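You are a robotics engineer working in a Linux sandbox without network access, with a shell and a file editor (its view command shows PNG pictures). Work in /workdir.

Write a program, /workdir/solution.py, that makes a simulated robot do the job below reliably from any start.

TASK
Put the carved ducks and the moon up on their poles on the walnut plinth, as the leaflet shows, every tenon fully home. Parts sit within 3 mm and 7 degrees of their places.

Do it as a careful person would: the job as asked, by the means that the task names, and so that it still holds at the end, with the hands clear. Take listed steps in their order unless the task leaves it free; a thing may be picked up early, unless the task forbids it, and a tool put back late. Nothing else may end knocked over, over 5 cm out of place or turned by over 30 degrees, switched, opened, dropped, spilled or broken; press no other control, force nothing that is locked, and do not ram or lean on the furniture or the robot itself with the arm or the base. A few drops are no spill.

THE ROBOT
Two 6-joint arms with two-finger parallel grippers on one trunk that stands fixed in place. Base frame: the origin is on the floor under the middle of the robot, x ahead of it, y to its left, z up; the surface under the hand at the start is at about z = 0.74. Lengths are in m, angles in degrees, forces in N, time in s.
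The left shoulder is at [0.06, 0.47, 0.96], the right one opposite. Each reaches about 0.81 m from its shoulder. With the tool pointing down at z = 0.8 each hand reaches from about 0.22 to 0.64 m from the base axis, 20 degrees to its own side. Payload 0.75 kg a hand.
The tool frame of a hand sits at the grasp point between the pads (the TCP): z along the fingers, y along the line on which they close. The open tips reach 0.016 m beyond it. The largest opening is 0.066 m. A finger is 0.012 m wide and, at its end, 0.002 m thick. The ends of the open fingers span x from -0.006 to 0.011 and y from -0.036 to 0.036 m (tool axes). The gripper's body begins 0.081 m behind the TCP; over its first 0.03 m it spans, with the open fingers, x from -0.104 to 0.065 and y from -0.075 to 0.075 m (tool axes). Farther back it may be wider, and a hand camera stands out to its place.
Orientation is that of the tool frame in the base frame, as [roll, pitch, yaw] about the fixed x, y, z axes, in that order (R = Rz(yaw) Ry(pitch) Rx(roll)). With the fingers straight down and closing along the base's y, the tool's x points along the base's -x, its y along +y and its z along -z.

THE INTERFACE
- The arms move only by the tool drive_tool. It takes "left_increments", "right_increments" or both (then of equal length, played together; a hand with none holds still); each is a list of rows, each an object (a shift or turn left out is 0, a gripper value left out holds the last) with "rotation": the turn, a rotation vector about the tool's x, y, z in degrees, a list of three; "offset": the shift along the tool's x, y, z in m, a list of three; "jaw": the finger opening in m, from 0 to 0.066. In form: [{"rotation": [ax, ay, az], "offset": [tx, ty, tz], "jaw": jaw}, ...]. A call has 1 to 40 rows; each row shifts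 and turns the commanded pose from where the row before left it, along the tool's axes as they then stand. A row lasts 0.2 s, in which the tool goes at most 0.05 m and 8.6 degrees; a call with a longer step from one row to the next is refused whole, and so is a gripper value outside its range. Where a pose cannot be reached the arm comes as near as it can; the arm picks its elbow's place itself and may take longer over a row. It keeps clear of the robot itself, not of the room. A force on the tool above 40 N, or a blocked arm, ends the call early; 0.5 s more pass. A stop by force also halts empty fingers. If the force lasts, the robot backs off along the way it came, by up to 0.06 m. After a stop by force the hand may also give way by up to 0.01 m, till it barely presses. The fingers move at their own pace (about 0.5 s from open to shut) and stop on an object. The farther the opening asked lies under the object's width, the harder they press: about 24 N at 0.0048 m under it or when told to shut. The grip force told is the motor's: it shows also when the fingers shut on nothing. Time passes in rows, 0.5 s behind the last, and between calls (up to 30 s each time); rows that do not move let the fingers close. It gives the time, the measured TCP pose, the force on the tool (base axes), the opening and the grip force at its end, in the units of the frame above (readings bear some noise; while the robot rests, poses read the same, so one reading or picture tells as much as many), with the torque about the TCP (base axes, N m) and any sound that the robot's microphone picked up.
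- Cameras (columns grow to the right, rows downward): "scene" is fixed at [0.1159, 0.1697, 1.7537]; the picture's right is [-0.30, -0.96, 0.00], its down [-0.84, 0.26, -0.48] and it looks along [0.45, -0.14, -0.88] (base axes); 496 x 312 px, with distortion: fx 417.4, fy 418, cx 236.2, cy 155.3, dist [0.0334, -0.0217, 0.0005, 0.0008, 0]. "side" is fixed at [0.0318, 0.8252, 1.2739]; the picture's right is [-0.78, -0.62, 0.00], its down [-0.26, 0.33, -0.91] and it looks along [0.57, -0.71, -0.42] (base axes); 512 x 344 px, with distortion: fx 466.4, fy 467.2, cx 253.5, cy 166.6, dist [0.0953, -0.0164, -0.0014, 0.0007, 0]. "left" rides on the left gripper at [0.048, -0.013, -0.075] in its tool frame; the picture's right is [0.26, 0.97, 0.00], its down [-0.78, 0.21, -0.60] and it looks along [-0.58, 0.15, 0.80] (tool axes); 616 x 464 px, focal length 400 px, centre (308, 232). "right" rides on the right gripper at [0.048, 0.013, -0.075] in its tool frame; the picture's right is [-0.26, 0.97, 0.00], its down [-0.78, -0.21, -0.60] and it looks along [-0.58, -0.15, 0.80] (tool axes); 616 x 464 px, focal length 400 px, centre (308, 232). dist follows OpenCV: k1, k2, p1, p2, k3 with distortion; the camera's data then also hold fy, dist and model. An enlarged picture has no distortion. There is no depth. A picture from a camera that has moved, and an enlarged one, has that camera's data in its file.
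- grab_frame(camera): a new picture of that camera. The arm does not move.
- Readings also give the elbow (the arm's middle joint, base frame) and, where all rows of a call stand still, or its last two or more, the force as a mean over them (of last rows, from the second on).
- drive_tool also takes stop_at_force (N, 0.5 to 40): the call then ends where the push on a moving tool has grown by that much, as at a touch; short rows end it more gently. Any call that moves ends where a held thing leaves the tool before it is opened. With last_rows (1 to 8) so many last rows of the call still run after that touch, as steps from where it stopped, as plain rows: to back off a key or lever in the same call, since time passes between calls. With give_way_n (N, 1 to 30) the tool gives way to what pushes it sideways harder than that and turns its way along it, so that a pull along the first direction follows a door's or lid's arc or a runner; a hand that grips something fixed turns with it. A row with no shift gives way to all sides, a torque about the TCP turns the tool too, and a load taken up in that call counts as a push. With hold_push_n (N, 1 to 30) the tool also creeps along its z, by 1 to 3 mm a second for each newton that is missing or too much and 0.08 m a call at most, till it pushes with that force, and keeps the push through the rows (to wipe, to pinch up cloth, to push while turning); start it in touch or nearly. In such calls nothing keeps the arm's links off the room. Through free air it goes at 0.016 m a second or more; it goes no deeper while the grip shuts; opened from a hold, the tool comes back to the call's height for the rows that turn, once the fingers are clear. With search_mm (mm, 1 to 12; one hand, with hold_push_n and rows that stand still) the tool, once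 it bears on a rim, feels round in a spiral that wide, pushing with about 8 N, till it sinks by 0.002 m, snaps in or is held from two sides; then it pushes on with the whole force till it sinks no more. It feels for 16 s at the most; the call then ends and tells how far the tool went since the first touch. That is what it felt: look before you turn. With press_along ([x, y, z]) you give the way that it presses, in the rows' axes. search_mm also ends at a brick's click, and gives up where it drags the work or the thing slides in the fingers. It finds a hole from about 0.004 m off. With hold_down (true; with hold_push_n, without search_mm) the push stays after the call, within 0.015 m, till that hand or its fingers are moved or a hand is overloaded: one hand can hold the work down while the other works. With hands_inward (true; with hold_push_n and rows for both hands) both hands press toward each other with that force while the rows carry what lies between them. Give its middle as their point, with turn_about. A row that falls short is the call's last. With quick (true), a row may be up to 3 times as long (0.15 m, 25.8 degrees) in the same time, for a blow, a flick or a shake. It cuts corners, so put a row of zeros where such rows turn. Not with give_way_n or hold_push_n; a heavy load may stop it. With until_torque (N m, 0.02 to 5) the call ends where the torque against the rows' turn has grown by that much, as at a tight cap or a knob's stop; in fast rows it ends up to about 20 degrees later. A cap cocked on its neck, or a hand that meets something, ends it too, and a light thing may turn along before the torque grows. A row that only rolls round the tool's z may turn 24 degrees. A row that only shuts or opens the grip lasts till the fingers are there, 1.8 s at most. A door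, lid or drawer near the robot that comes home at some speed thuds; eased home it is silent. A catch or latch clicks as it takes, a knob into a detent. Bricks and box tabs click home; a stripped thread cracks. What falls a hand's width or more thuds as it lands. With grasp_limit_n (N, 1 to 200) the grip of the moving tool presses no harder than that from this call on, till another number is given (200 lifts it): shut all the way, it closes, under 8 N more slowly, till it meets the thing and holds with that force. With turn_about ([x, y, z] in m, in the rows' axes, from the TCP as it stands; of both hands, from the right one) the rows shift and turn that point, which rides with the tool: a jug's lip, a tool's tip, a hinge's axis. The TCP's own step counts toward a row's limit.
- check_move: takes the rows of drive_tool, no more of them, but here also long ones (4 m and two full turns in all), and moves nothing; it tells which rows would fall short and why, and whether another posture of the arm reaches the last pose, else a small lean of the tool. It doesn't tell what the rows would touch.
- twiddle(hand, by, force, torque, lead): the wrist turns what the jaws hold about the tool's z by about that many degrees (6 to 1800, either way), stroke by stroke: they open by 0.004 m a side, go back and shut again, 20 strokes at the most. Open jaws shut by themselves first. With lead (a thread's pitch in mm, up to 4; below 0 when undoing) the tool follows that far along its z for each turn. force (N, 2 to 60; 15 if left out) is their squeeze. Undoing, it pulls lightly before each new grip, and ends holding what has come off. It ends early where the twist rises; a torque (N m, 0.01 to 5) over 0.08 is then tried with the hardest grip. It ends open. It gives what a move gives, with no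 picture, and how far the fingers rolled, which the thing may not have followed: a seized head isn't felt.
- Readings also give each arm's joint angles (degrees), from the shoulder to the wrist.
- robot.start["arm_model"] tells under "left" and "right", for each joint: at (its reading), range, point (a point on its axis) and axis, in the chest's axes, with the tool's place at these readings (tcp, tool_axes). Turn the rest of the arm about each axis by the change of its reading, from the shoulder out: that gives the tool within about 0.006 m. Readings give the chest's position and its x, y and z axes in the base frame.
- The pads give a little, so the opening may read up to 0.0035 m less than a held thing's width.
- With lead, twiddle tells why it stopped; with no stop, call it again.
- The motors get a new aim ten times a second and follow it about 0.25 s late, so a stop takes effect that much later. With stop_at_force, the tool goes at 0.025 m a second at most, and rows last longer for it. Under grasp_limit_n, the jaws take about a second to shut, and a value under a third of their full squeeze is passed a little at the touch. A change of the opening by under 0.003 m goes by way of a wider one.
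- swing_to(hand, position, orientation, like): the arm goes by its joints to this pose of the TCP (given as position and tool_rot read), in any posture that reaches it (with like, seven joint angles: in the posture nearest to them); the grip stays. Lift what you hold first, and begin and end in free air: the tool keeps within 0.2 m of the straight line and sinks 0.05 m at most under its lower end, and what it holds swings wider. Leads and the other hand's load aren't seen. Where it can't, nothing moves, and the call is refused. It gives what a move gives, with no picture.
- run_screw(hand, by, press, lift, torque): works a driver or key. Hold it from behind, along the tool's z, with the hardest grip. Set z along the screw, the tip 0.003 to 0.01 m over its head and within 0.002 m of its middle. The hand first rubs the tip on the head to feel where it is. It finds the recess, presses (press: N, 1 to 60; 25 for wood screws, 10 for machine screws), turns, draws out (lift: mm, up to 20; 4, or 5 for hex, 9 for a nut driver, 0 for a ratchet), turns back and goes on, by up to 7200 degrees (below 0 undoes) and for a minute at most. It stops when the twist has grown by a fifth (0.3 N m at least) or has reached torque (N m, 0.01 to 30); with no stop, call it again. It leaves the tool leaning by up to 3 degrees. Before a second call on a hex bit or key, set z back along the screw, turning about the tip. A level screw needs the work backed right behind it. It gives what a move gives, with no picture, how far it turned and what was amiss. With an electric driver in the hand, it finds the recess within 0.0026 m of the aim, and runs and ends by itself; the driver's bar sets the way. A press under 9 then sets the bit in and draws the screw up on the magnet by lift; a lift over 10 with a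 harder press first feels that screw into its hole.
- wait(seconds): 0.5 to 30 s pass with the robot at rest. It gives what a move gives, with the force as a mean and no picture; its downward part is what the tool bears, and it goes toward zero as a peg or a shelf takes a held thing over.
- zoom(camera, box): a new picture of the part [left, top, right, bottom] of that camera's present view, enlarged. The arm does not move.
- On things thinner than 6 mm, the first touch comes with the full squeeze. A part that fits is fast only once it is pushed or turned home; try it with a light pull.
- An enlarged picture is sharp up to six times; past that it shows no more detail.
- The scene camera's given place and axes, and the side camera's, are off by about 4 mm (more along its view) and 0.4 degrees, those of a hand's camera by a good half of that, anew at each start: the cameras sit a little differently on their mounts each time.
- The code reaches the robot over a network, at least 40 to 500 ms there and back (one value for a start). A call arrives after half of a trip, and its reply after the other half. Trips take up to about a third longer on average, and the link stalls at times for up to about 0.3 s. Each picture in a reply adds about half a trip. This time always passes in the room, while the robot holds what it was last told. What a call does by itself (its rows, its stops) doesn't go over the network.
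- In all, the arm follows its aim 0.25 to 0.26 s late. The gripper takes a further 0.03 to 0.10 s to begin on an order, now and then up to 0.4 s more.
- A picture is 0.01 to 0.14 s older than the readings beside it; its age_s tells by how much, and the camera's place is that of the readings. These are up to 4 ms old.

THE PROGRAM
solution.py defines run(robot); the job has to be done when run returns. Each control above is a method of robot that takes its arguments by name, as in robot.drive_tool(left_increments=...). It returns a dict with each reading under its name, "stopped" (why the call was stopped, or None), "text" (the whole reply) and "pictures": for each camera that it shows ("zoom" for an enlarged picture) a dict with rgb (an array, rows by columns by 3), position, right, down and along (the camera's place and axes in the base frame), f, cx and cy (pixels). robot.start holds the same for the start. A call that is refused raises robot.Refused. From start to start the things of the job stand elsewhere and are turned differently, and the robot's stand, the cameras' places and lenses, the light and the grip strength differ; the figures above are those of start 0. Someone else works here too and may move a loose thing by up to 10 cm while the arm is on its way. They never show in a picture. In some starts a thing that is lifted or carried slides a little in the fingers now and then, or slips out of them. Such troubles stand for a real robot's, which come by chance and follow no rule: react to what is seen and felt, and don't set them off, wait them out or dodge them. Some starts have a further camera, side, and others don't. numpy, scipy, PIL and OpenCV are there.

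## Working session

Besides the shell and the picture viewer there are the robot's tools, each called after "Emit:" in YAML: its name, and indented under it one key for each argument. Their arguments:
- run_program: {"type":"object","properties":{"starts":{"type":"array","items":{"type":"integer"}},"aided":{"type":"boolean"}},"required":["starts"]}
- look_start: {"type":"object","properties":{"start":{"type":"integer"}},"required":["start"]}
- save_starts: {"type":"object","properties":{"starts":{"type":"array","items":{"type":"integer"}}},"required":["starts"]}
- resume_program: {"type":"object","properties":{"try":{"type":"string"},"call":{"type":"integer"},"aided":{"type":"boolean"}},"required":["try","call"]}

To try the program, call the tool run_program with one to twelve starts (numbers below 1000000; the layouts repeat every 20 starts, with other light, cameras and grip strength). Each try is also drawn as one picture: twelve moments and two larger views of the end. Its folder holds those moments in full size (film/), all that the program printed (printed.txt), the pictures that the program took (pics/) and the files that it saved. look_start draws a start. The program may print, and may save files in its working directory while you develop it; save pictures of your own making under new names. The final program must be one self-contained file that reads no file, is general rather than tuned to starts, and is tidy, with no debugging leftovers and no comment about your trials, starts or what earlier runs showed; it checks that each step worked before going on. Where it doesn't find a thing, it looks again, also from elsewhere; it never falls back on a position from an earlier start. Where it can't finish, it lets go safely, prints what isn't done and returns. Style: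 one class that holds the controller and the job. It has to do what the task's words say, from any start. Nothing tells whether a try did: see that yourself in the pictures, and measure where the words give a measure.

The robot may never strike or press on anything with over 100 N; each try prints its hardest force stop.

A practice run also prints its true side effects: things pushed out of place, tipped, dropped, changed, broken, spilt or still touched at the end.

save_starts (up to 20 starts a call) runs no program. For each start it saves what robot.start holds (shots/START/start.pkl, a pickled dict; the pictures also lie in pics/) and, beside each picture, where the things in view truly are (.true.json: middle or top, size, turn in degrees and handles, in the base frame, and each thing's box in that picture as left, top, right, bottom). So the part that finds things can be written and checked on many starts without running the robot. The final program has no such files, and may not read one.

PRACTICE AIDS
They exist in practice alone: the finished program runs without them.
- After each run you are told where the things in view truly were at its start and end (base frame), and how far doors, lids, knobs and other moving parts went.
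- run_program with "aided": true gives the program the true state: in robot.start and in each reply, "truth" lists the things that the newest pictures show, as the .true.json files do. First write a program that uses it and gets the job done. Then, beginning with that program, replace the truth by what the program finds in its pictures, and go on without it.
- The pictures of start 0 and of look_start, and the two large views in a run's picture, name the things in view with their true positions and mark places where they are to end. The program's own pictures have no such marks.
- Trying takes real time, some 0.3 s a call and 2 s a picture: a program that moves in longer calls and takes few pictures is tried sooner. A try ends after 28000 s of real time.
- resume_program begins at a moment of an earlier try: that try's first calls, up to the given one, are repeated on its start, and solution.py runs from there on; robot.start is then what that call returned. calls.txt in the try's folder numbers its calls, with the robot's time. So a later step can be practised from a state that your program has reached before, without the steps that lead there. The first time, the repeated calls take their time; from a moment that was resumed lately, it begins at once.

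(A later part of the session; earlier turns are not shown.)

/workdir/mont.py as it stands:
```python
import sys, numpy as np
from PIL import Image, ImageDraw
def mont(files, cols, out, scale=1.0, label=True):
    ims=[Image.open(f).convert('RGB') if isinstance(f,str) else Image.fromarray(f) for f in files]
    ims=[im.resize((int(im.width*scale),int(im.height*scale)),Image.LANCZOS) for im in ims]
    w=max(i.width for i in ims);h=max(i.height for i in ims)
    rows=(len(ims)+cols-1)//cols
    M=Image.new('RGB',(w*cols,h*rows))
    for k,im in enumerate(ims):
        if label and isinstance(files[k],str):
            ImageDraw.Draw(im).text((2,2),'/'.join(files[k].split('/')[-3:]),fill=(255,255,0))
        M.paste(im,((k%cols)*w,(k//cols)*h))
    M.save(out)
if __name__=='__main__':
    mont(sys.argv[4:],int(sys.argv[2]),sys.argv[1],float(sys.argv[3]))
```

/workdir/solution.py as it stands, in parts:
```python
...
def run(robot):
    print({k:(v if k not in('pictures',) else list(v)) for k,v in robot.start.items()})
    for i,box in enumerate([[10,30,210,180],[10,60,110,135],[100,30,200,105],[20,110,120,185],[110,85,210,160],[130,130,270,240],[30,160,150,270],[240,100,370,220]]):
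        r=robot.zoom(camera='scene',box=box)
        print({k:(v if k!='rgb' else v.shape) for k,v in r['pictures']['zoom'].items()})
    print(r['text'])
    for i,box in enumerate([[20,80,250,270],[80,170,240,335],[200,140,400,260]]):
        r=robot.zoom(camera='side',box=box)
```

View /workdir/tmp/a.png

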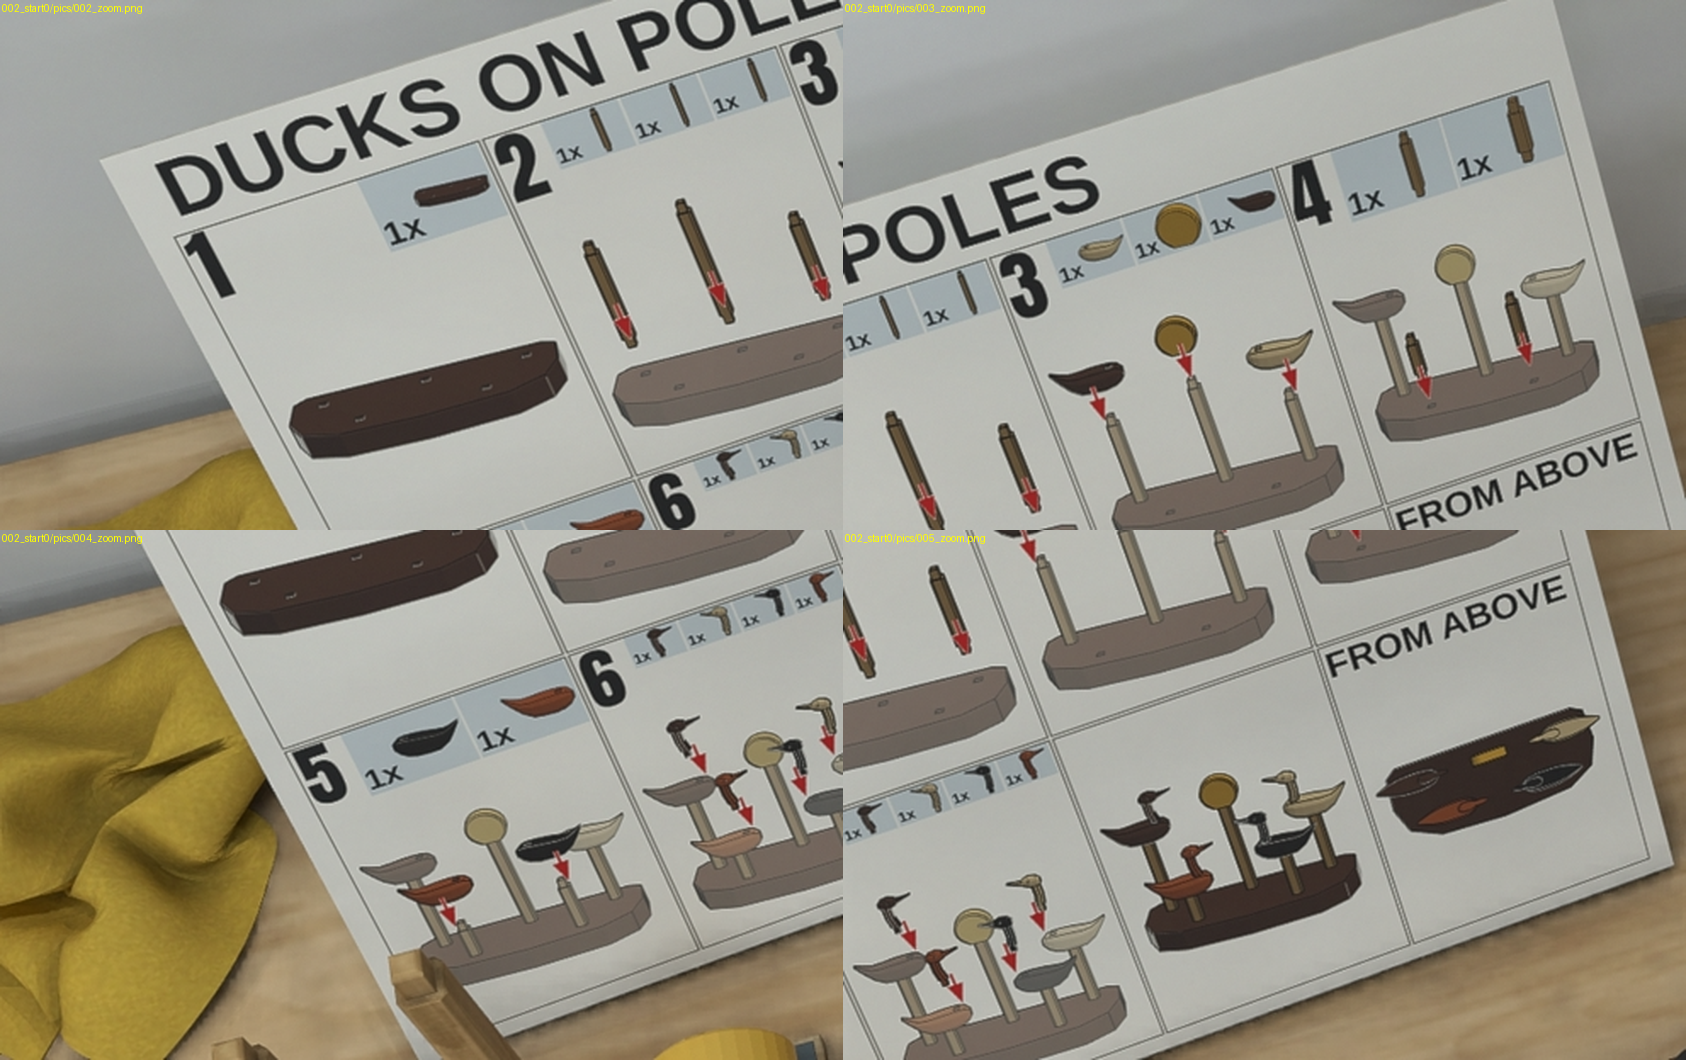

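View /workdir/tmp/b.png

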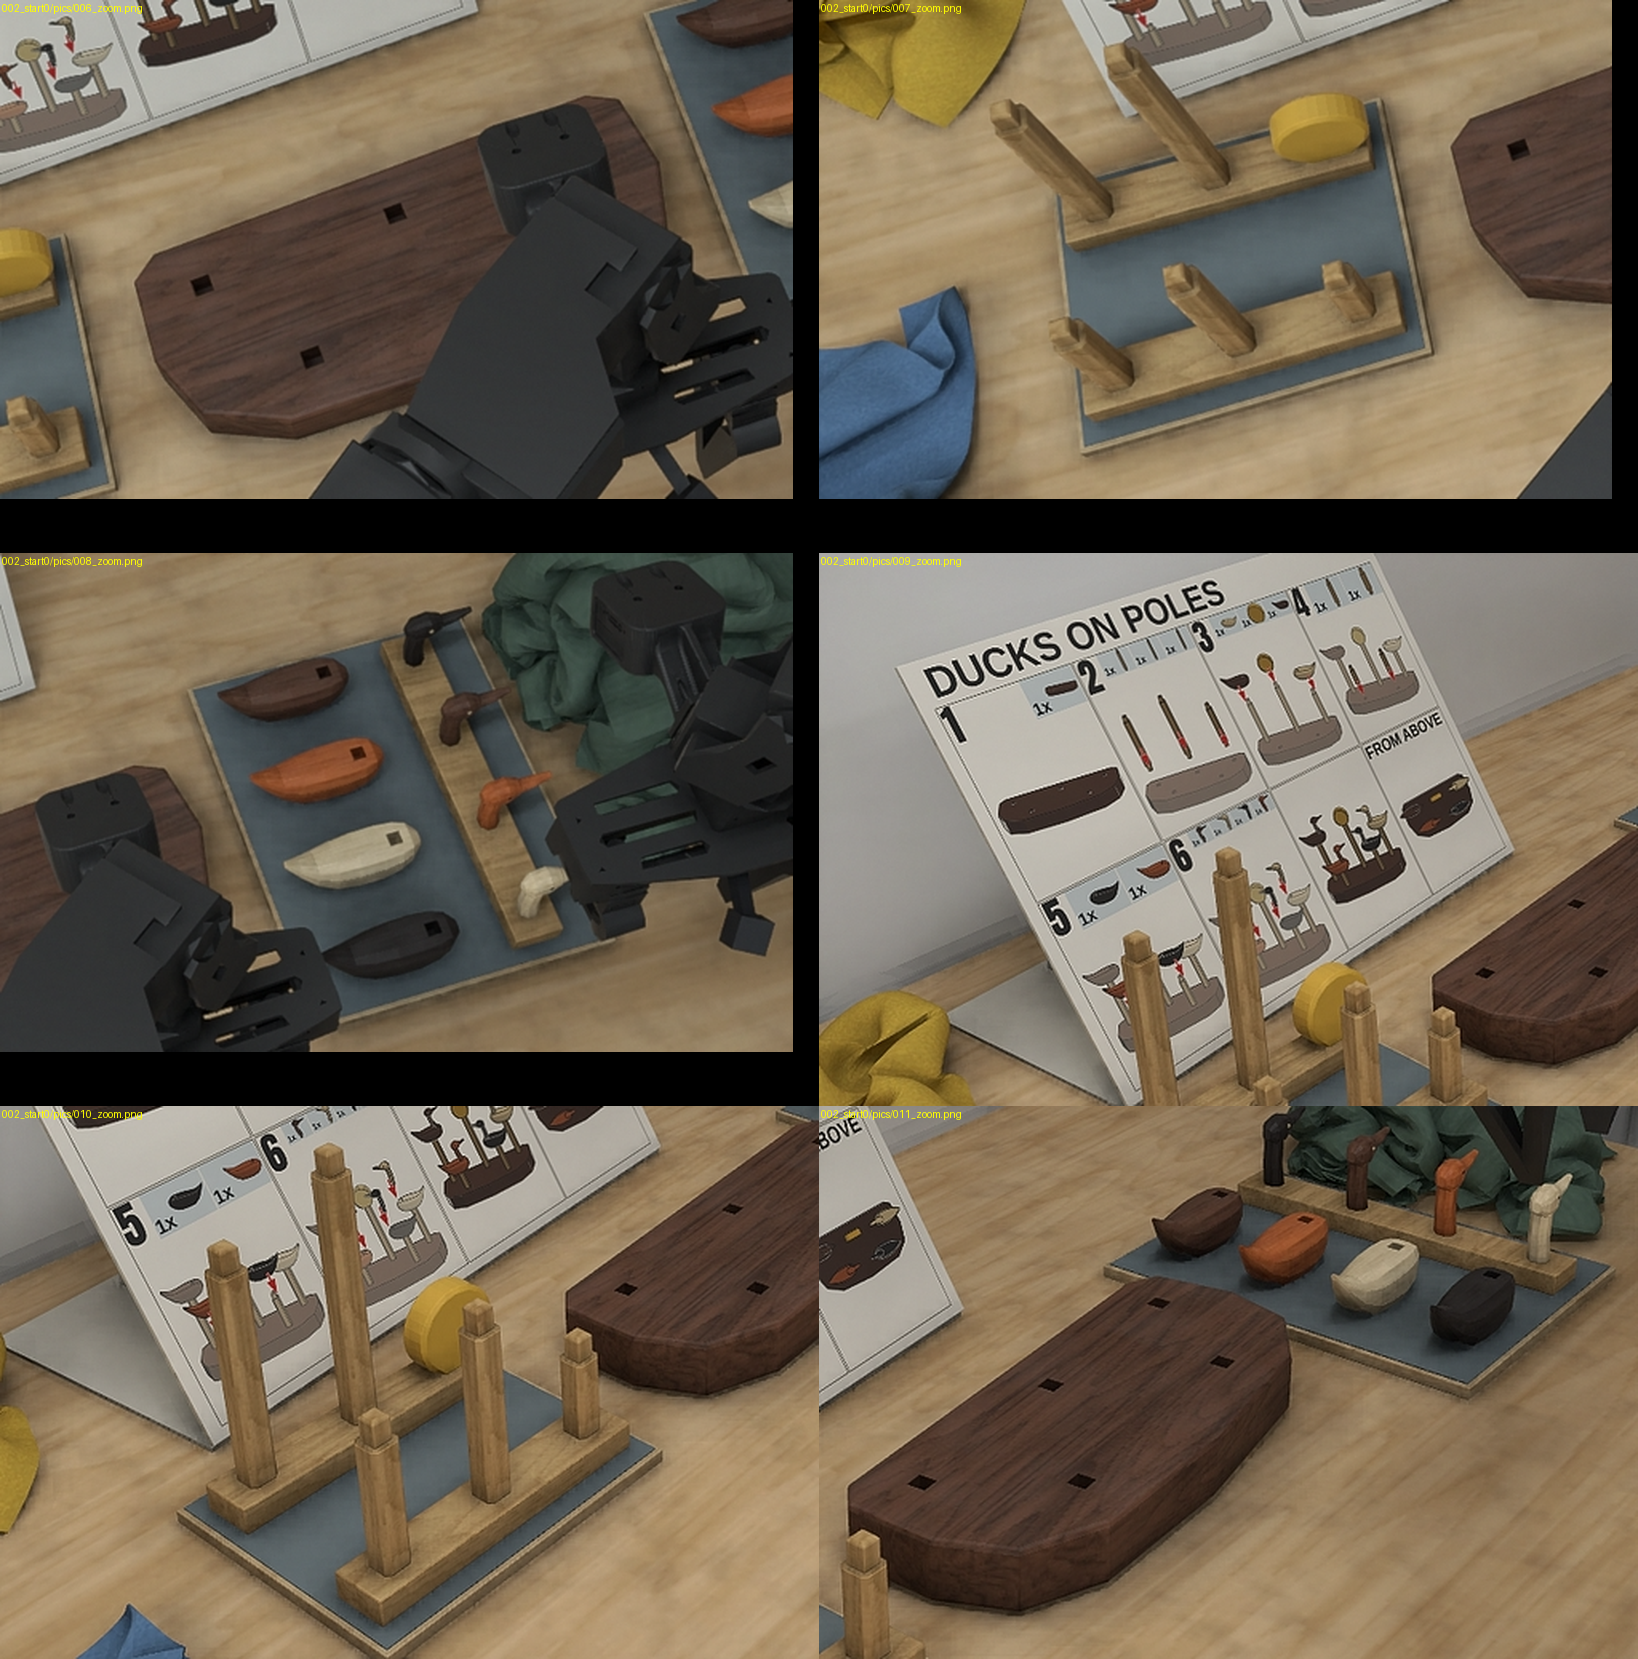

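```bash
cd /workdir; python3 mont.py tmp/a.png 4 1.0 $(for i in $(seq 0 19); do echo shots/$i/pics/000_scene.png; done); python3 - <<'EOF'
import pickle, json
for i in range(20):
    s=pickle.load(open(f'shots/{i}/start.pkl','rb'))
    print(i, list(s['pictures']), s['left_position'], s['right_position'], s['chest position'], s['pictures']['scene']['position'], s['pictures']['scene']['rgb'].shape, s['pictures']['left']['rgb'].shape, s['pictures']['left']['f'], s['arm_model']['left']['point'][1])
    t={}
    for c in s['pictures']:
        for th in json.load(open(f'shots/{i}/pics/000_{c}.true.json'))['things']:
            t[th['name']]=th
    print('   ', '; '.join(f"{k.replace(' duck','')} {v['centre']} {v['yaw']}" for k,v in t.items()))
EOF
```

```text
0 ['scene', 'right', 'left', 'side'] [0.3456, 0.0713, 0.9616] [0.3695, -0.1931, 0.9879] [-0.0, 0.0, 0.96] [0.1159 0.1697 1.7537] (312, 496, 3) (464, 616, 3) 400.3 [0.06, 0.47, 0.0]
    walnut plinth [0.546, 0.125, 0.758] -85.0; shortest pole [0.51, 0.345, 0.787] -90.0; cherry body [0.587, -0.11, 0.767] -90.0; cherry head [0.523, -0.216, 0.781] -90.0; short pole [0.51, 0.475, 0.8] -90.0; black body [0.459, -0.11, 0.767] -90.0; black head [0.651, -0.216, 0.781] -90.0; middle pole [0.51, 0.41, 0.812] -90.0; pale body [0.523, -0.11, 0.767] -90.0; pale head [0.459, -0.216, 0.781] -90.0; long pole [0.61, 0.475, 0.825] -90.0; walnut body [0.651, -0.11, 0.767] -90.0; walnut head [0.587, -0.216, 0.781] -90.0; longest pole [0.61, 0.41, 0.837] -90.0; gilded moon [0.61, 0.345, 0.789] -90.0; duck board [0.555, -0.155, 0.751] -90.0
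1 ['scene', 'right', 'left', 'side'] [0.3618, 0.668, 0.9789] [0.3418, -0.2401, 1.0429] [0.0001, -0.0, 0.96] [0.6276 0.275  1.8733] (312, 496, 3) (464, 616, 3) 400.3 [0.06, 0.47, 0.0]Traceback (most recent call last):
  File "<stdin>", line 9, in <module>
  File "<stdin>", line 9, in <genexpr>
KeyError: 'yaw'
```

View /workdir/tmp/a.png

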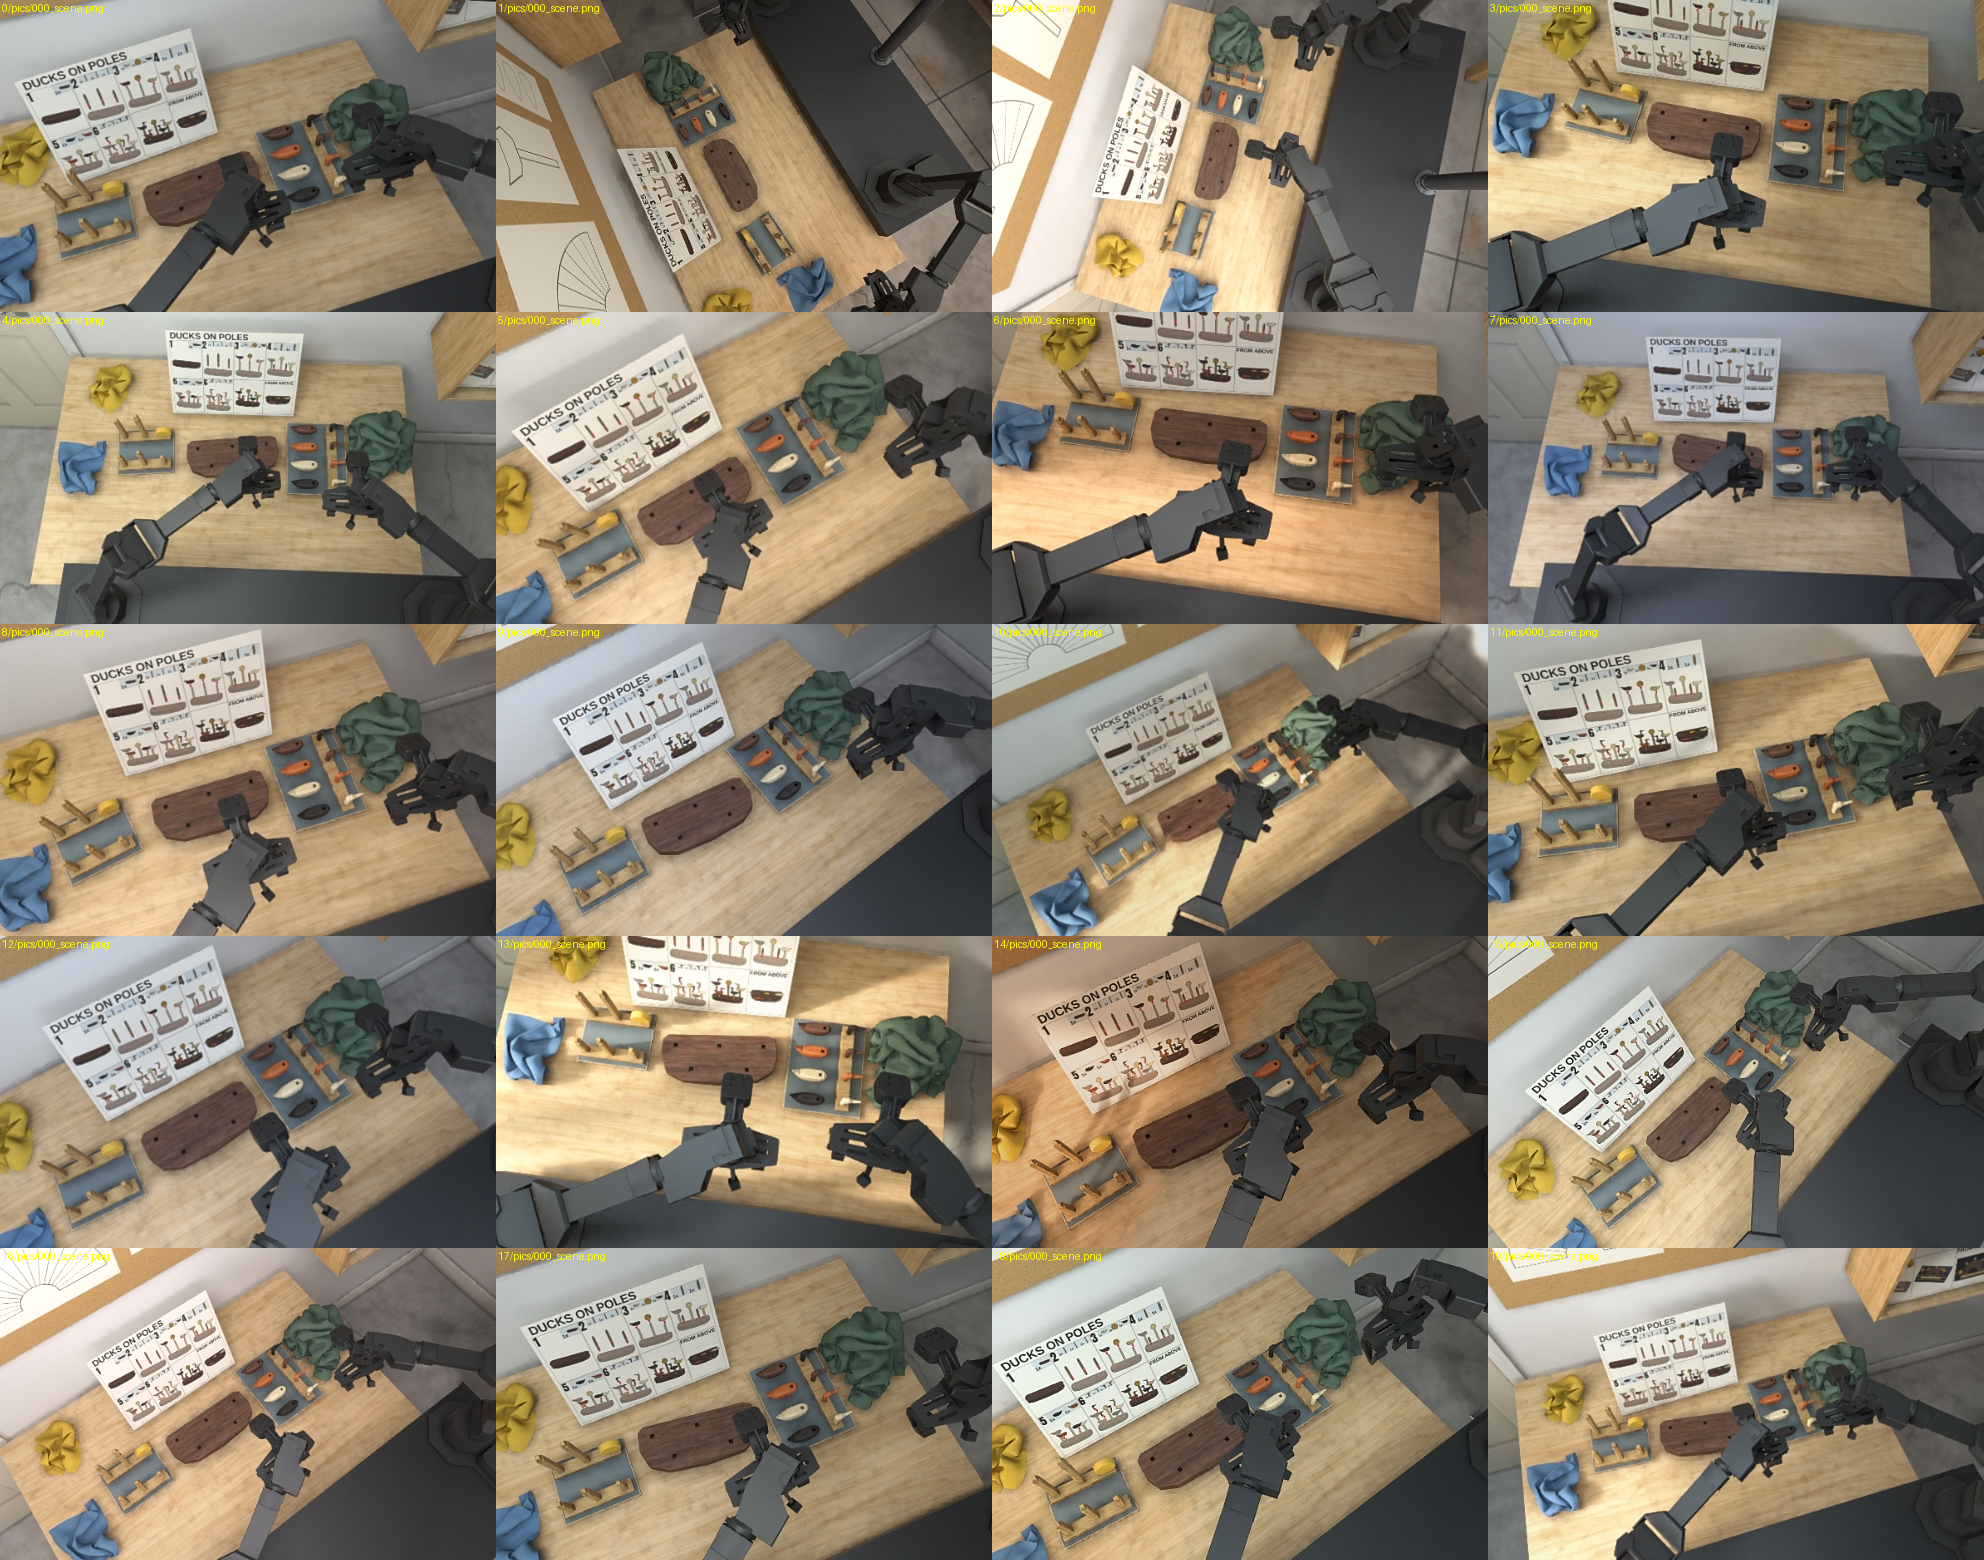

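```bash
cd /workdir; python3 - <<'EOF'
import pickle, json
for i in range(20):
    s=pickle.load(open(f'shots/{i}/start.pkl','rb'))
    P=s['pictures']
    print(i, list(P), s['left_position'],s['left_tool_rot'], s['right_position'],s['right_tool_rot'], s['chest position'], P['scene']['position'], P['scene']['f'],P['scene'].get('model'), P['side']['position'] if 'side' in P else None, P['left']['f'], s['arm_model']['left']['point'][1])
    t={}
    for c in s['pictures']:
        for th in json.load(open(f'shots/{i}/pics/000_{c}.true.json'))['things']:
            if th['name'] not in t or 'yaw' in th: t[th['name']]=th
    ks=['walnut plinth','shortest pole','short pole','middle pole','long pole','longest pole','gilded moon','black duck body','pale duck body','cherry duck body','walnut duck body','pale duck head','black duck head','duck board']
    print('   ', '; '.join(f"{k.replace(' duck','')} {t[k].get('centre')} {t[k].get('yaw')}" for k in ks if k in t), [k for k in t if k not in ks and 'head' not in k])
EOF
```

```text
0 ['scene', 'right', 'left', 'side'] [0.3456, 0.0713, 0.9616] [178.9, -0.7, 179.7] [0.3695, -0.1931, 0.9879] [-179.1, -0.9, -179.7] [-0.0, 0.0, 0.96] [0.1159 0.1697 1.7537] 417.4 radial [0.0318 0.8252 1.2739] 400.3 [0.06, 0.47, 0.0]
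    walnut plinth [0.546, 0.125, 0.758] -85.0; shortest pole [0.51, 0.345, 0.787] -90.0; short pole [0.51, 0.475, 0.8] -90.0; middle pole [0.51, 0.41, 0.812] -90.0; long pole [0.61, 0.475, 0.825] -90.0; longest pole [0.61, 0.41, 0.837] -90.0; gilded moon [0.61, 0.345, 0.789] -90.0; black body [0.459, -0.11, 0.767] -90.0; pale body [0.523, -0.11, 0.767] -90.0; cherry body [0.587, -0.11, 0.767] -90.0; walnut body [0.651, -0.11, 0.767] -90.0; pale head [0.459, -0.216, 0.781] -90.0; black head [0.651, -0.216, 0.781] -90.0; duck board [0.555, -0.155, 0.751] -90.0 []
1 ['scene', 'right', 'left', 'side'] [0.3618, 0.668, 0.9789] [-179.2, -1.3, -179.9] [0.3418, -0.2401, 1.0429] [-179.4, -0.8, -179.9] [0.0001, -0.0, 0.96] [0.6276 0.275  1.8733] 277.4 radial [-0.1178  0.9522  1.1252] 400.3 [0.06, 0.47, 0.0]
    walnut plinth [0.55, 0.13, 0.758] -90.0; shortest pole [0.521, 0.36, 0.787] -85.0; short pole [0.509, 0.489, 0.8] -85.0; middle pole [0.515, 0.425, 0.812] -85.0; long pole [0.609, 0.498, 0.825] -85.0; longest pole [0.614, 0.434, 0.837] -85.0; gilded moon [0.62, 0.369, 0.789] -85.0; black body [0.459, -0.11, 0.767] -90.0; pale body [0.523, -0.11, 0.767] -90.0; cherry body [0.587, -0.11, 0.767] -90.0; walnut body [0.651, -0.11, 0.767] -90.0; pale head [0.459, -0.215, 0.781] -90.0; black head [0.651, -0.215, 0.781] -90.0 ['blue duster']
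2 ['scene', 'right', 'left', 'side'] [0.3383, 0.1024, 0.9862] [178.9, -0.8, 179.8] [0.3561, -0.2185, 1.0545] [-179.3, -0.9, -179.9] [0.0002, -0.0, 0.9599] [0.4646 0.216  1.8089] 270.1 radial [-0.1554  1.1624  1.1703] 400.3 [0.06, 0.47, 0.0]
    walnut plinth [0.528, 0.126, 0.758] -88.0; shortest pole [0.52, 0.344, 0.787] -91.0; short pole [0.523, 0.474, 0.8] -91.0; middle pole [0.522, 0.409, 0.812] -91.0; long pole [0.623, 0.471, 0.825] -91.0; longest pole [0.622, 0.406, 0.837] -91.0; gilded moon [0.62, 0.341, 0.789] -91.0; black body [0.459, -0.11, 0.767] -90.0; pale body [0.523, -0.11, 0.767] -90.0; cherry body [0.587, -0.11, 0.767] -90.0; walnut body [0.651, -0.11, 0.767] -90.0; pale head [0.459, -0.216, 0.781] -90.0; black head [0.651, -0.216, 0.781] -90.0; duck board [0.555, -0.155, 0.751] -90.0 []
3 ['scene', 'right', 'left', 'side'] [0.284, 0.0552, 1.0533] [178.8, -0.7, 179.8] [0.3879, -0.2857, 1.0699] [-179.5, -1.1, -179.8] [-0.0001, 0.0, 0.96] [0.1833 0.019  1.7577] 393.7 radial [0.0507 0.7911 1.2842] 400.3 [0.06, 0.47, 0.0]
    walnut plinth [0.528, 0.131, 0.758] -93.0; shortest pole [0.514, 0.35, 0.787] -96.0; short pole [0.528, 0.479, 0.8] -96.0; middle pole [0.521, 0.414, 0.812] -96.0; long pole [0.627, 0.468, 0.825] -96.0; longest pole [0.62, 0.403, 0.837] -96.0; gilded moon [0.613, 0.338, 0.789] -96.0; black body [0.459, -0.11, 0.767] -90.0; pale body [0.523, -0.11, 0.767] -90.0; cherry body [0.587, -0.11, 0.767] -90.0; walnut body [0.651, -0.11, 0.767] -90.0; pale head [0.459, -0.216, 0.781] -90.0; black head [0.651, -0.216, 0.781] -90.0 ['green t-shirt']
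4 ['scene', 'right', 'left', 'side'] [0.3463, 0.0693, 1.024] [178.9, -0.7, 179.7] [0.3076, -0.1744, 1.0634] [-179.0, -0.8, -179.8] [-0.0001, 0.0, 0.9601] [0.0592 0.0968 2.1041] 429.0 radial [0.0396 0.8808 1.1511] 400.3 [0.06, 0.47, 0.0]
    walnut plinth [0.543, 0.125, 0.758] -84.0; shortest pole [0.517, 0.351, 0.787] -85.0; short pole [0.506, 0.48, 0.8] -85.0; middle pole [0.511, 0.416, 0.812] -85.0; long pole [0.605, 0.489, 0.825] -85.0; longest pole [0.611, 0.424, 0.837] -85.0; gilded moon [0.617, 0.36, 0.789] -85.0; black body [0.459, -0.11, 0.767] -90.0; pale body [0.523, -0.11, 0.767] -90.0; cherry body [0.587, -0.11, 0.767] -90.0; walnut body [0.651, -0.11, 0.767] -90.0; pale head [0.459, -0.216, 0.781] -90.0; black head [0.651, -0.216, 0.781] -90.0; duck board [0.555, -0.155, 0.751] -90.0 []
5 ['scene', 'right', 'left', 'side'] [0.4029, 0.1071, 0.9614] [179.1, -0.9, 179.9] [0.348, -0.232, 1.0788] [-179.2, -0.9, -179.8] [-0.0001, -0.0, 0.9601] [0.3116 0.1571 1.808 ] 408.2 radial [-0.1766  1.1237  1.3026] 400.3 [0.06, 0.47, 0.0]
    walnut plinth [0.539, 0.133, 0.758] -88.0; shortest pole [0.511, 0.351, 0.787] -90.0; short pole [0.511, 0.481, 0.8] -90.0; middle pole [0.511, 0.416, 0.812] -90.0; long pole [0.611, 0.481, 0.825] -90.0; longest pole [0.611, 0.416, 0.837] -90.0; gilded moon [0.611, 0.351, 0.789] -90.0; black body [0.459, -0.11, 0.767] -90.0; pale body [0.523, -0.11, 0.767] -90.0; cherry body [0.587, -0.11, 0.767] -90.0; walnut body [0.651, -0.11, 0.767] -90.0; pale head [0.459, -0.215, 0.781] -90.0; black head [0.651, -0.215, 0.781] -90.0; duck board [0.555, -0.155, 0.751] -90.0 []
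6 ['scene', 'right', 'left', 'side'] [0.2844, 0.0548, 1.057] [178.8, -0.7, 179.8] [0.4037, -0.2547, 1.045] [-179.3, -1.0, -179.8] [-0.0001, -0.0001, 0.9601] [0.1759 0.024  1.7628] 405.3 radial [0.0416 0.8214 1.2664] 400.3 [0.06, 0.47, 0.0]
    walnut plinth [0.55, 0.13, 0.758] -90.0; shortest pole [0.52, 0.363, 0.787] -90.0; short pole [0.521, 0.493, 0.8] -90.0; middle pole [0.521, 0.428, 0.812] -90.0; long pole [0.621, 0.492, 0.825] -90.0; longest pole [0.621, 0.427, 0.837] -90.0; gilded moon [0.62, 0.362, 0.789] -90.0; black body [0.459, -0.11, 0.767] -90.0; pale body [0.523, -0.11, 0.767] -90.0; cherry body [0.587, -0.11, 0.767] -90.0; walnut body [0.651, -0.11, 0.767] -90.0; pale head [0.459, -0.216, 0.781] -90.0; black head [0.651, -0.216, 0.781] -90.0 ['green t-shirt']
7 ['scene', 'right', 'left', 'side'] [0.3451, 0.0727, 1.0091] [179.0, -0.8, 179.7] [0.3548, -0.2201, 1.0516] [-179.2, -1.0, -179.7] [0.0002, 0.0, 0.96] [-0.0339  0.0831  2.0674] 429.0 radial [ 0.2283 -0.6919  1.1792] 400.3 [0.06, 0.47, 0.0]
    walnut plinth [0.55, 0.131, 0.758] -99.0; shortest pole [0.508, 0.355, 0.787] -91.0; short pole [0.511, 0.485, 0.8] -91.0; middle pole [0.51, 0.42, 0.812] -91.0; long pole [0.611, 0.483, 0.825] -91.0; longest pole [0.61, 0.418, 0.837] -91.0; gilded moon [0.608, 0.353, 0.789] -91.0; black body [0.459, -0.11, 0.767] -90.0; pale body [0.523, -0.11, 0.767] -90.0; cherry body [0.587, -0.11, 0.767] -90.0; walnut body [0.651, -0.11, 0.767] -90.0; pale head [0.459, -0.216, 0.781] -90.0; black head [0.651, -0.216, 0.781] -90.0; duck board [0.555, -0.155, 0.751] -90.0 []
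8 ['scene', 'right', 'left', 'side'] [0.3342, 0.1156, 1.0191] [179.0, -0.7, 179.8] [0.3516, -0.2251, 1.0022] [-179.4, -0.8, -179.7] [-0.0002, -0.0001, 0.96] [0.2334 0.1704 1.7992] 415.0 radial [0.3009 1.0079 1.0822] 400.3 [0.06, 0.47, 0.0]
    walnut plinth [0.55, 0.13, 0.758] -90.0; shortest pole [0.526, 0.363, 0.787] -79.0; short pole [0.503, 0.491, 0.8] -79.0; middle pole [0.514, 0.427, 0.812] -79.0; long pole [0.601, 0.509, 0.825] -79.0; longest pole [0.613, 0.445, 0.837] -79.0; gilded moon [0.625, 0.382, 0.789] -79.0; black body [0.459, -0.11, 0.767] -90.0; pale body [0.523, -0.11, 0.767] -90.0; cherry body [0.587, -0.11, 0.767] -90.0; walnut body [0.651, -0.11, 0.767] -90.0; pale head [0.459, -0.215, 0.781] -90.0; black head [0.651, -0.215, 0.781] -90.0; duck board [0.555, -0.155, 0.751] -90.0 []
9 ['scene', 'right', 'left', 'side'] [0.3647, 0.6683, 1.0736] [-179.2, -1.3, -179.9] [0.314, -0.1632, 1.0783] [-179.1, -0.6, -179.8] [0.0001, -0.0, 0.9601] [0.1554 0.3058 1.8466] 429.0 radial [ 0.1259 -0.646   1.1991] 400.3 [0.06, 0.47, 0.0]
    walnut plinth [0.537, 0.127, 0.758] -99.0; shortest pole [0.522, 0.343, 0.787] -94.0; short pole [0.531, 0.473, 0.8] -94.0; middle pole [0.527, 0.408, 0.812] -94.0; long pole [0.631, 0.465, 0.825] -94.0; longest pole [0.626, 0.4, 0.837] -94.0; gilded moon [0.622, 0.336, 0.789] -94.0; black body [0.459, -0.11, 0.767] -90.0; pale body [0.523, -0.11, 0.767] -90.0; cherry body [0.587, -0.11, 0.767] -90.0; walnut body [0.651, -0.11, 0.767] -90.0; pale head [0.459, -0.216, 0.781] -90.0; black head [0.651, -0.216, 0.781] -90.0 ['blue duster']
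10 ['scene', 'right', 'left', 'side'] [0.3344, 0.1137, 1.0495] [179.0, -0.9, 179.8] [0.3839, -0.2368, 1.0443] [-179.4, -1.1, -179.7] [-0.0002, 0.0001, 0.96] [0.0293 0.3623 2.0685] 429.0 radial [0.0741 0.8845 1.1867] 400.3 [0.06, 0.47, 0.0]
    walnut plinth [0.541, 0.129, 0.758] -92.0; shortest pole [0.527, 0.348, 0.787] -85.0; short pole [0.517, 0.478, 0.8] -85.0; middle pole [0.522, 0.413, 0.812] -85.0; long pole [0.616, 0.486, 0.825] -85.0; longest pole [0.622, 0.421, 0.837] -85.0; gilded moon [0.627, 0.356, 0.789] -85.0; black body [0.459, -0.11, 0.767] -90.0; pale body [0.523, -0.11, 0.767] -90.0; cherry body [0.587, -0.11, 0.767] -90.0; walnut body [0.651, -0.11, 0.767] -90.0; pale head [0.459, -0.216, 0.781] -90.0; black head [0.651, -0.216, 0.781] -90.0; duck board [0.555, -0.155, 0.751] -90.0 []
11 ['scene', 'right', 'left', 'side'] [0.3462, 0.0628, 0.9611] [179.1, -0.8, 179.8] [0.3451, -0.236, 1.0738] [-179.2, -0.9, -179.9] [0.0001, -0.0001, 0.9599] [0.1165 0.1451 1.7573] 429.0 radial [-0.1057  1.1217  1.4197] 400.3 [0.06, 0.47, 0.0]
    walnut plinth [0.526, 0.126, 0.758] -92.0; shortest pole [0.514, 0.355, 0.787] -94.0; short pole [0.523, 0.485, 0.8] -94.0; middle pole [0.519, 0.42, 0.812] -94.0; long pole [0.623, 0.477, 0.825] -94.0; longest pole [0.618, 0.412, 0.837] -94.0; gilded moon [0.613, 0.347, 0.789] -94.0; black body [0.459, -0.11, 0.767] -90.0; pale body [0.523, -0.11, 0.767] -90.0; cherry body [0.587, -0.11, 0.767] -90.0; walnut body [0.651, -0.11, 0.767] -90.0; pale head [0.459, -0.215, 0.781] -90.0; black head [0.651, -0.215, 0.781] -90.0; duck board [0.555, -0.155, 0.751] -90.0 []
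12 ['scene', 'right', 'left', 'side'] [0.2782, 0.0805, 1.0699] [178.9, -0.7, 179.9] [0.3698, -0.1938, 1.021] [-179.3, -0.8, -179.7] [0.0, 0.0, 0.9601] [0.2455 0.2154 1.7902] 417.5 radial [0.0152 0.8331 1.2402] 400.3 [0.06, 0.47, 0.0]
    walnut plinth [0.55, 0.13, 0.758] -90.0; shortest pole [0.517, 0.355, 0.787] -95.0; short pole [0.529, 0.485, 0.8] -95.0; middle pole [0.523, 0.42, 0.812] -95.0; long pole [0.628, 0.475, 0.825] -95.0; longest pole [0.622, 0.411, 0.837] -95.0; gilded moon [0.616, 0.346, 0.789] -95.0; black body [0.459, -0.11, 0.767] -90.0; pale body [0.523, -0.11, 0.767] -90.0; cherry body [0.587, -0.11, 0.767] -90.0; walnut body [0.651, -0.11, 0.767] -90.0; pale head [0.459, -0.215, 0.781] -90.0; black head [0.651, -0.215, 0.781] -90.0; duck board [0.555, -0.155, 0.751] -90.0 []
13 ['scene', 'right', 'left', 'side'] [0.2813, 0.0665, 1.0725] [179.1, -0.7, 179.6] [0.3125, -0.1658, 1.0767] [-179.1, -0.7, -179.8] [-0.0, 0.0, 0.9601] [0.2392 0.0548 1.7961] 407.6 radial [ 0.2079 -0.7109  1.1311] 400.3 [0.06, 0.47, 0.0]
    walnut plinth [0.53, 0.127, 0.758] -83.0; shortest pole [0.51, 0.345, 0.787] -90.0; short pole [0.51, 0.475, 0.8] -90.0; middle pole [0.51, 0.41, 0.812] -90.0; long pole [0.61, 0.475, 0.825] -90.0; longest pole [0.61, 0.41, 0.837] -90.0; gilded moon [0.61, 0.345, 0.789] -90.0; black body [0.459, -0.11, 0.767] -90.0; pale body [0.523, -0.11, 0.767] -90.0; cherry body [0.587, -0.11, 0.767] -90.0; walnut body [0.651, -0.11, 0.767] -90.0; pale head [0.459, -0.215, 0.781] -90.0; black head [0.651, -0.215, 0.781] -90.0; duck board [0.555, -0.155, 0.751] -90.0 []
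14 ['scene', 'right', 'left', 'side'] [0.3446, 0.0777, 1.0256] [179.0, -0.8, 179.9] [0.3107, -0.1683, 1.0529] [-179.2, -0.8, -179.8] [0.0001, 0.0001, 0.9599] [0.2189 0.2243 1.7765] 414.0 radial [-0.0075  0.7967  1.2651] 400.3 [0.06, 0.47, 0.0]
    walnut plinth [0.536, 0.133, 0.758] -93.0; shortest pole [0.516, 0.348, 0.787] -87.0; short pole [0.509, 0.478, 0.8] -87.0; middle pole [0.512, 0.413, 0.812] -87.0; long pole [0.609, 0.483, 0.825] -87.0; longest pole [0.612, 0.419, 0.837] -87.0; gilded moon [0.616, 0.354, 0.789] -87.0; black body [0.459, -0.11, 0.767] -90.0; pale body [0.523, -0.11, 0.767] -90.0; cherry body [0.587, -0.11, 0.767] -90.0; walnut body [0.651, -0.11, 0.767] -90.0; pale head [0.459, -0.215, 0.781] -90.0; black head [0.651, -0.215, 0.781] -90.0; duck board [0.555, -0.155, 0.751] -90.0 []
15 ['scene', 'right', 'left', 'side'] [0.3441, 0.0747, 0.9614] [178.9, -0.8, 179.7] [0.3854, -0.2222, 0.9889] [-179.2, -1.0, -179.7] [0.0003, 0.0, 0.9602] [0.2573 0.3012 1.787 ] 341.6 radial [0.1689 0.9561 1.1093] 400.3 [0.06, 0.47, 0.0]
    walnut plinth [0.536, 0.133, 0.758] -91.0; shortest pole [0.506, 0.357, 0.787] -98.0; short pole [0.524, 0.486, 0.8] -98.0; middle pole [0.515, 0.421, 0.812] -98.0; long pole [0.623, 0.472, 0.825] -98.0; longest pole [0.614, 0.407, 0.837] -98.0; gilded moon [0.605, 0.343, 0.789] -98.0; black body [0.459, -0.11, 0.767] -90.0; pale body [0.523, -0.11, 0.767] -90.0; cherry body [0.587, -0.11, 0.767] -90.0; walnut body [0.651, -0.11, 0.767] -90.0; pale head [0.459, -0.216, 0.781] -90.0; black head [0.651, -0.216, 0.781] -90.0; duck board [0.555, -0.155, 0.751] -90.0 []
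16 ['scene', 'right', 'left', 'side'] [0.275, 0.0922, 1.0669] [179.0, -0.6, 179.9] [0.3504, -0.2275, 1.0304] [-179.4, -0.8, -179.9] [0.0, -0.0001, 0.9601] [0.1465 0.3181 2.1111] 429.0 radial [0.1901 0.9168 1.2185] 400.3 [0.06, 0.47, 0.0]
    walnut plinth [0.55, 0.13, 0.758] -90.0; shortest pole [0.517, 0.35, 0.787] -89.0; short pole [0.516, 0.48, 0.8] -89.0; middle pole [0.517, 0.415, 0.812] -89.0; long pole [0.616, 0.481, 0.825] -89.0; longest pole [0.617, 0.416, 0.837] -89.0; gilded moon [0.617, 0.351, 0.789] -89.0; black body [0.459, -0.11, 0.767] -90.0; pale body [0.523, -0.11, 0.767] -90.0; cherry body [0.587, -0.11, 0.767] -90.0; walnut body [0.651, -0.11, 0.767] -90.0; pale head [0.459, -0.215, 0.781] -90.0; black head [0.651, -0.215, 0.781] -90.0; duck board [0.555, -0.155, 0.751] -90.0 []
17 ['scene', 'right', 'left', 'side'] [0.3474, 0.0644, 1.0303] [178.9, -0.8, 179.8] [0.3366, -0.2488, 1.0914] [-179.3, -0.8, -179.8] [-0.0001, 0.0001, 0.96] [0.259  0.1623 1.7862] 414.3 radial [ 0.1843 -0.6944  1.1082] 400.3 [0.06, 0.47, 0.0]
    walnut plinth [0.55, 0.132, 0.758] -98.0; shortest pole [0.51, 0.345, 0.787] -90.0; short pole [0.51, 0.475, 0.8] -90.0; middle pole [0.51, 0.41, 0.812] -90.0; long pole [0.61, 0.475, 0.825] -90.0; longest pole [0.61, 0.41, 0.837] -90.0; gilded moon [0.61, 0.345, 0.789] -90.0; black body [0.459, -0.11, 0.767] -90.0; pale body [0.523, -0.11, 0.767] -90.0; cherry body [0.587, -0.11, 0.767] -90.0; walnut body [0.651, -0.11, 0.767] -90.0; pale head [0.459, -0.215, 0.781] -90.0; black head [0.651, -0.215, 0.781] -90.0; duck board [0.555, -0.155, 0.751] -90.0 []
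18 ['scene', 'right', 'left', 'side'] [0.3398, 0.0954, 0.9946] [178.9, -0.7, 179.7] [0.3883, -0.2661, 1.0448] [-179.4, -0.9, -179.8] [0.0002, -0.0, 0.96] [0.1706 0.2826 1.745 ] 395.6 radial [ 0.0731 -0.6622  1.0563] 400.3 [0.06, 0.47, 0.0]
    walnut plinth [0.529, 0.128, 0.758] -90.0; shortest pole [0.51, 0.361, 0.787] -95.0; short pole [0.522, 0.49, 0.8] -95.0; middle pole [0.516, 0.426, 0.812] -95.0; long pole [0.622, 0.481, 0.825] -95.0; longest pole [0.616, 0.417, 0.837] -95.0; gilded moon [0.61, 0.352, 0.789] -95.0; black body [0.459, -0.11, 0.767] -90.0; pale body [0.523, -0.11, 0.767] -90.0; cherry body [0.587, -0.11, 0.767] -90.0; walnut body [0.651, -0.11, 0.767] -90.0; pale head [0.459, -0.216, 0.781] -90.0; black head [0.651, -0.216, 0.781] -90.0 ['green t-shirt']
19 ['scene', 'right', 'left', 'side'] [0.2804, 0.0701, 1.0754] [179.1, -0.7, 179.7] [0.3095, -0.1708, 1.0896] [-179.1, -0.7, -179.7] [0.0001, 0.0, 0.9601] [-0.0239  0.2321  2.0715] 429.0 radial [0.2416 0.9617 1.1437] 400.3 [0.06, 0.47, 0.0]
    walnut plinth [0.526, 0.133, 0.758] -98.0; shortest pole [0.523, 0.352, 0.787] -94.0; short pole [0.532, 0.481, 0.8] -94.0; middle pole [0.527, 0.417, 0.812] -94.0; long pole [0.632, 0.475, 0.825] -94.0; longest pole [0.627, 0.41, 0.837] -94.0; gilded moon [0.623, 0.345, 0.789] -94.0; black body [0.459, -0.11, 0.767] -90.0; pale body [0.523, -0.11, 0.767] -90.0; cherry body [0.587, -0.11, 0.767] -90.0; walnut body [0.651, -0.11, 0.767] -90.0; pale head [0.459, -0.215, 0.781] -90.0; black head [0.651, -0.215, 0.781] -90.0; duck board [0.555, -0.155, 0.751] -90.0 []
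```

```bash
cd /workdir
cat > solution.py <<'EOF'
import numpy as np, pickle, time
from scipy.spatial.transform import Rotation as Ro
def show(tag,r,h='left'):
    print(tag, r['time_s'], r[h+'_position'], r[h+'_tool_rot'], r[h+'_joint angles'], r[h+'_contact_force'], r['stopped'], list(r['pictures']))
def run(robot):
    show('start',robot.start)
    t=time.time()
    r=robot.drive_tool(left_increments=[{'offset':[0,0,0]}]); show('zero',r); print(r['text']); print(list(r)); print(time.time()-t)
    for i in range(3):
        r=robot.drive_tool(left_increments=[{'offset':[0,0,0]}]); show('zero',r)
    r=robot.drive_tool(left_increments=[{'offset':[0,0.02,0]}]*3); show('y+60',r)
    r=robot.wait(seconds=1); show('wait',r); print(r['text'])
    for i in range(8):
        r=robot.drive_tool(left_increments=[{'offset':[0,-0.001,0]}]); show('y-1',r)
    for i in range(8):
        r=robot.drive_tool(left_increments=[{'offset':[0.001,0,0]}]); show('x+1',r)
    for i in range(8):
        r=robot.drive_tool(left_increments=[{'offset':[0,0,-0.001]}]); show('z-1',r)
    for i in range(8):
        r=robot.drive_tool(left_increments=[{'offset':[0,0,0.001]}]); show('z+1',r)
    for i in range(6):
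        r=robot.drive_tool(left_increments=[{'rotation':[0,0.5,0]}]); show('ry',r)
    r=robot.check_move(left_increments=[{'offset':[-0.5,0,0]}]); print(r['text'], list(r))
    r=robot.drive_tool(left_increments=[{'jaw':0.016}]); show('jaw',r)
    t=time.time()
    r=robot.grab_frame(camera='left'); print(r['text'], list(r), time.time()-t)
    r=robot.zoom(camera='left',box=[200,50,400,200]); print(r['text'], list(r))
    r=robot.swing_to(hand='left',position=[0.45,0.2,0.95],orientation=[180,45,180]); show('swing',r); print(r['text'])
    r=robot.grab_frame(camera='left')
    r=robot.grab_frame(camera='side')
    r=robot.drive_tool(left_increments=[{'offset':[0,0,0]}]); show('zero',r)
EOF
```

```text
(no output)
```

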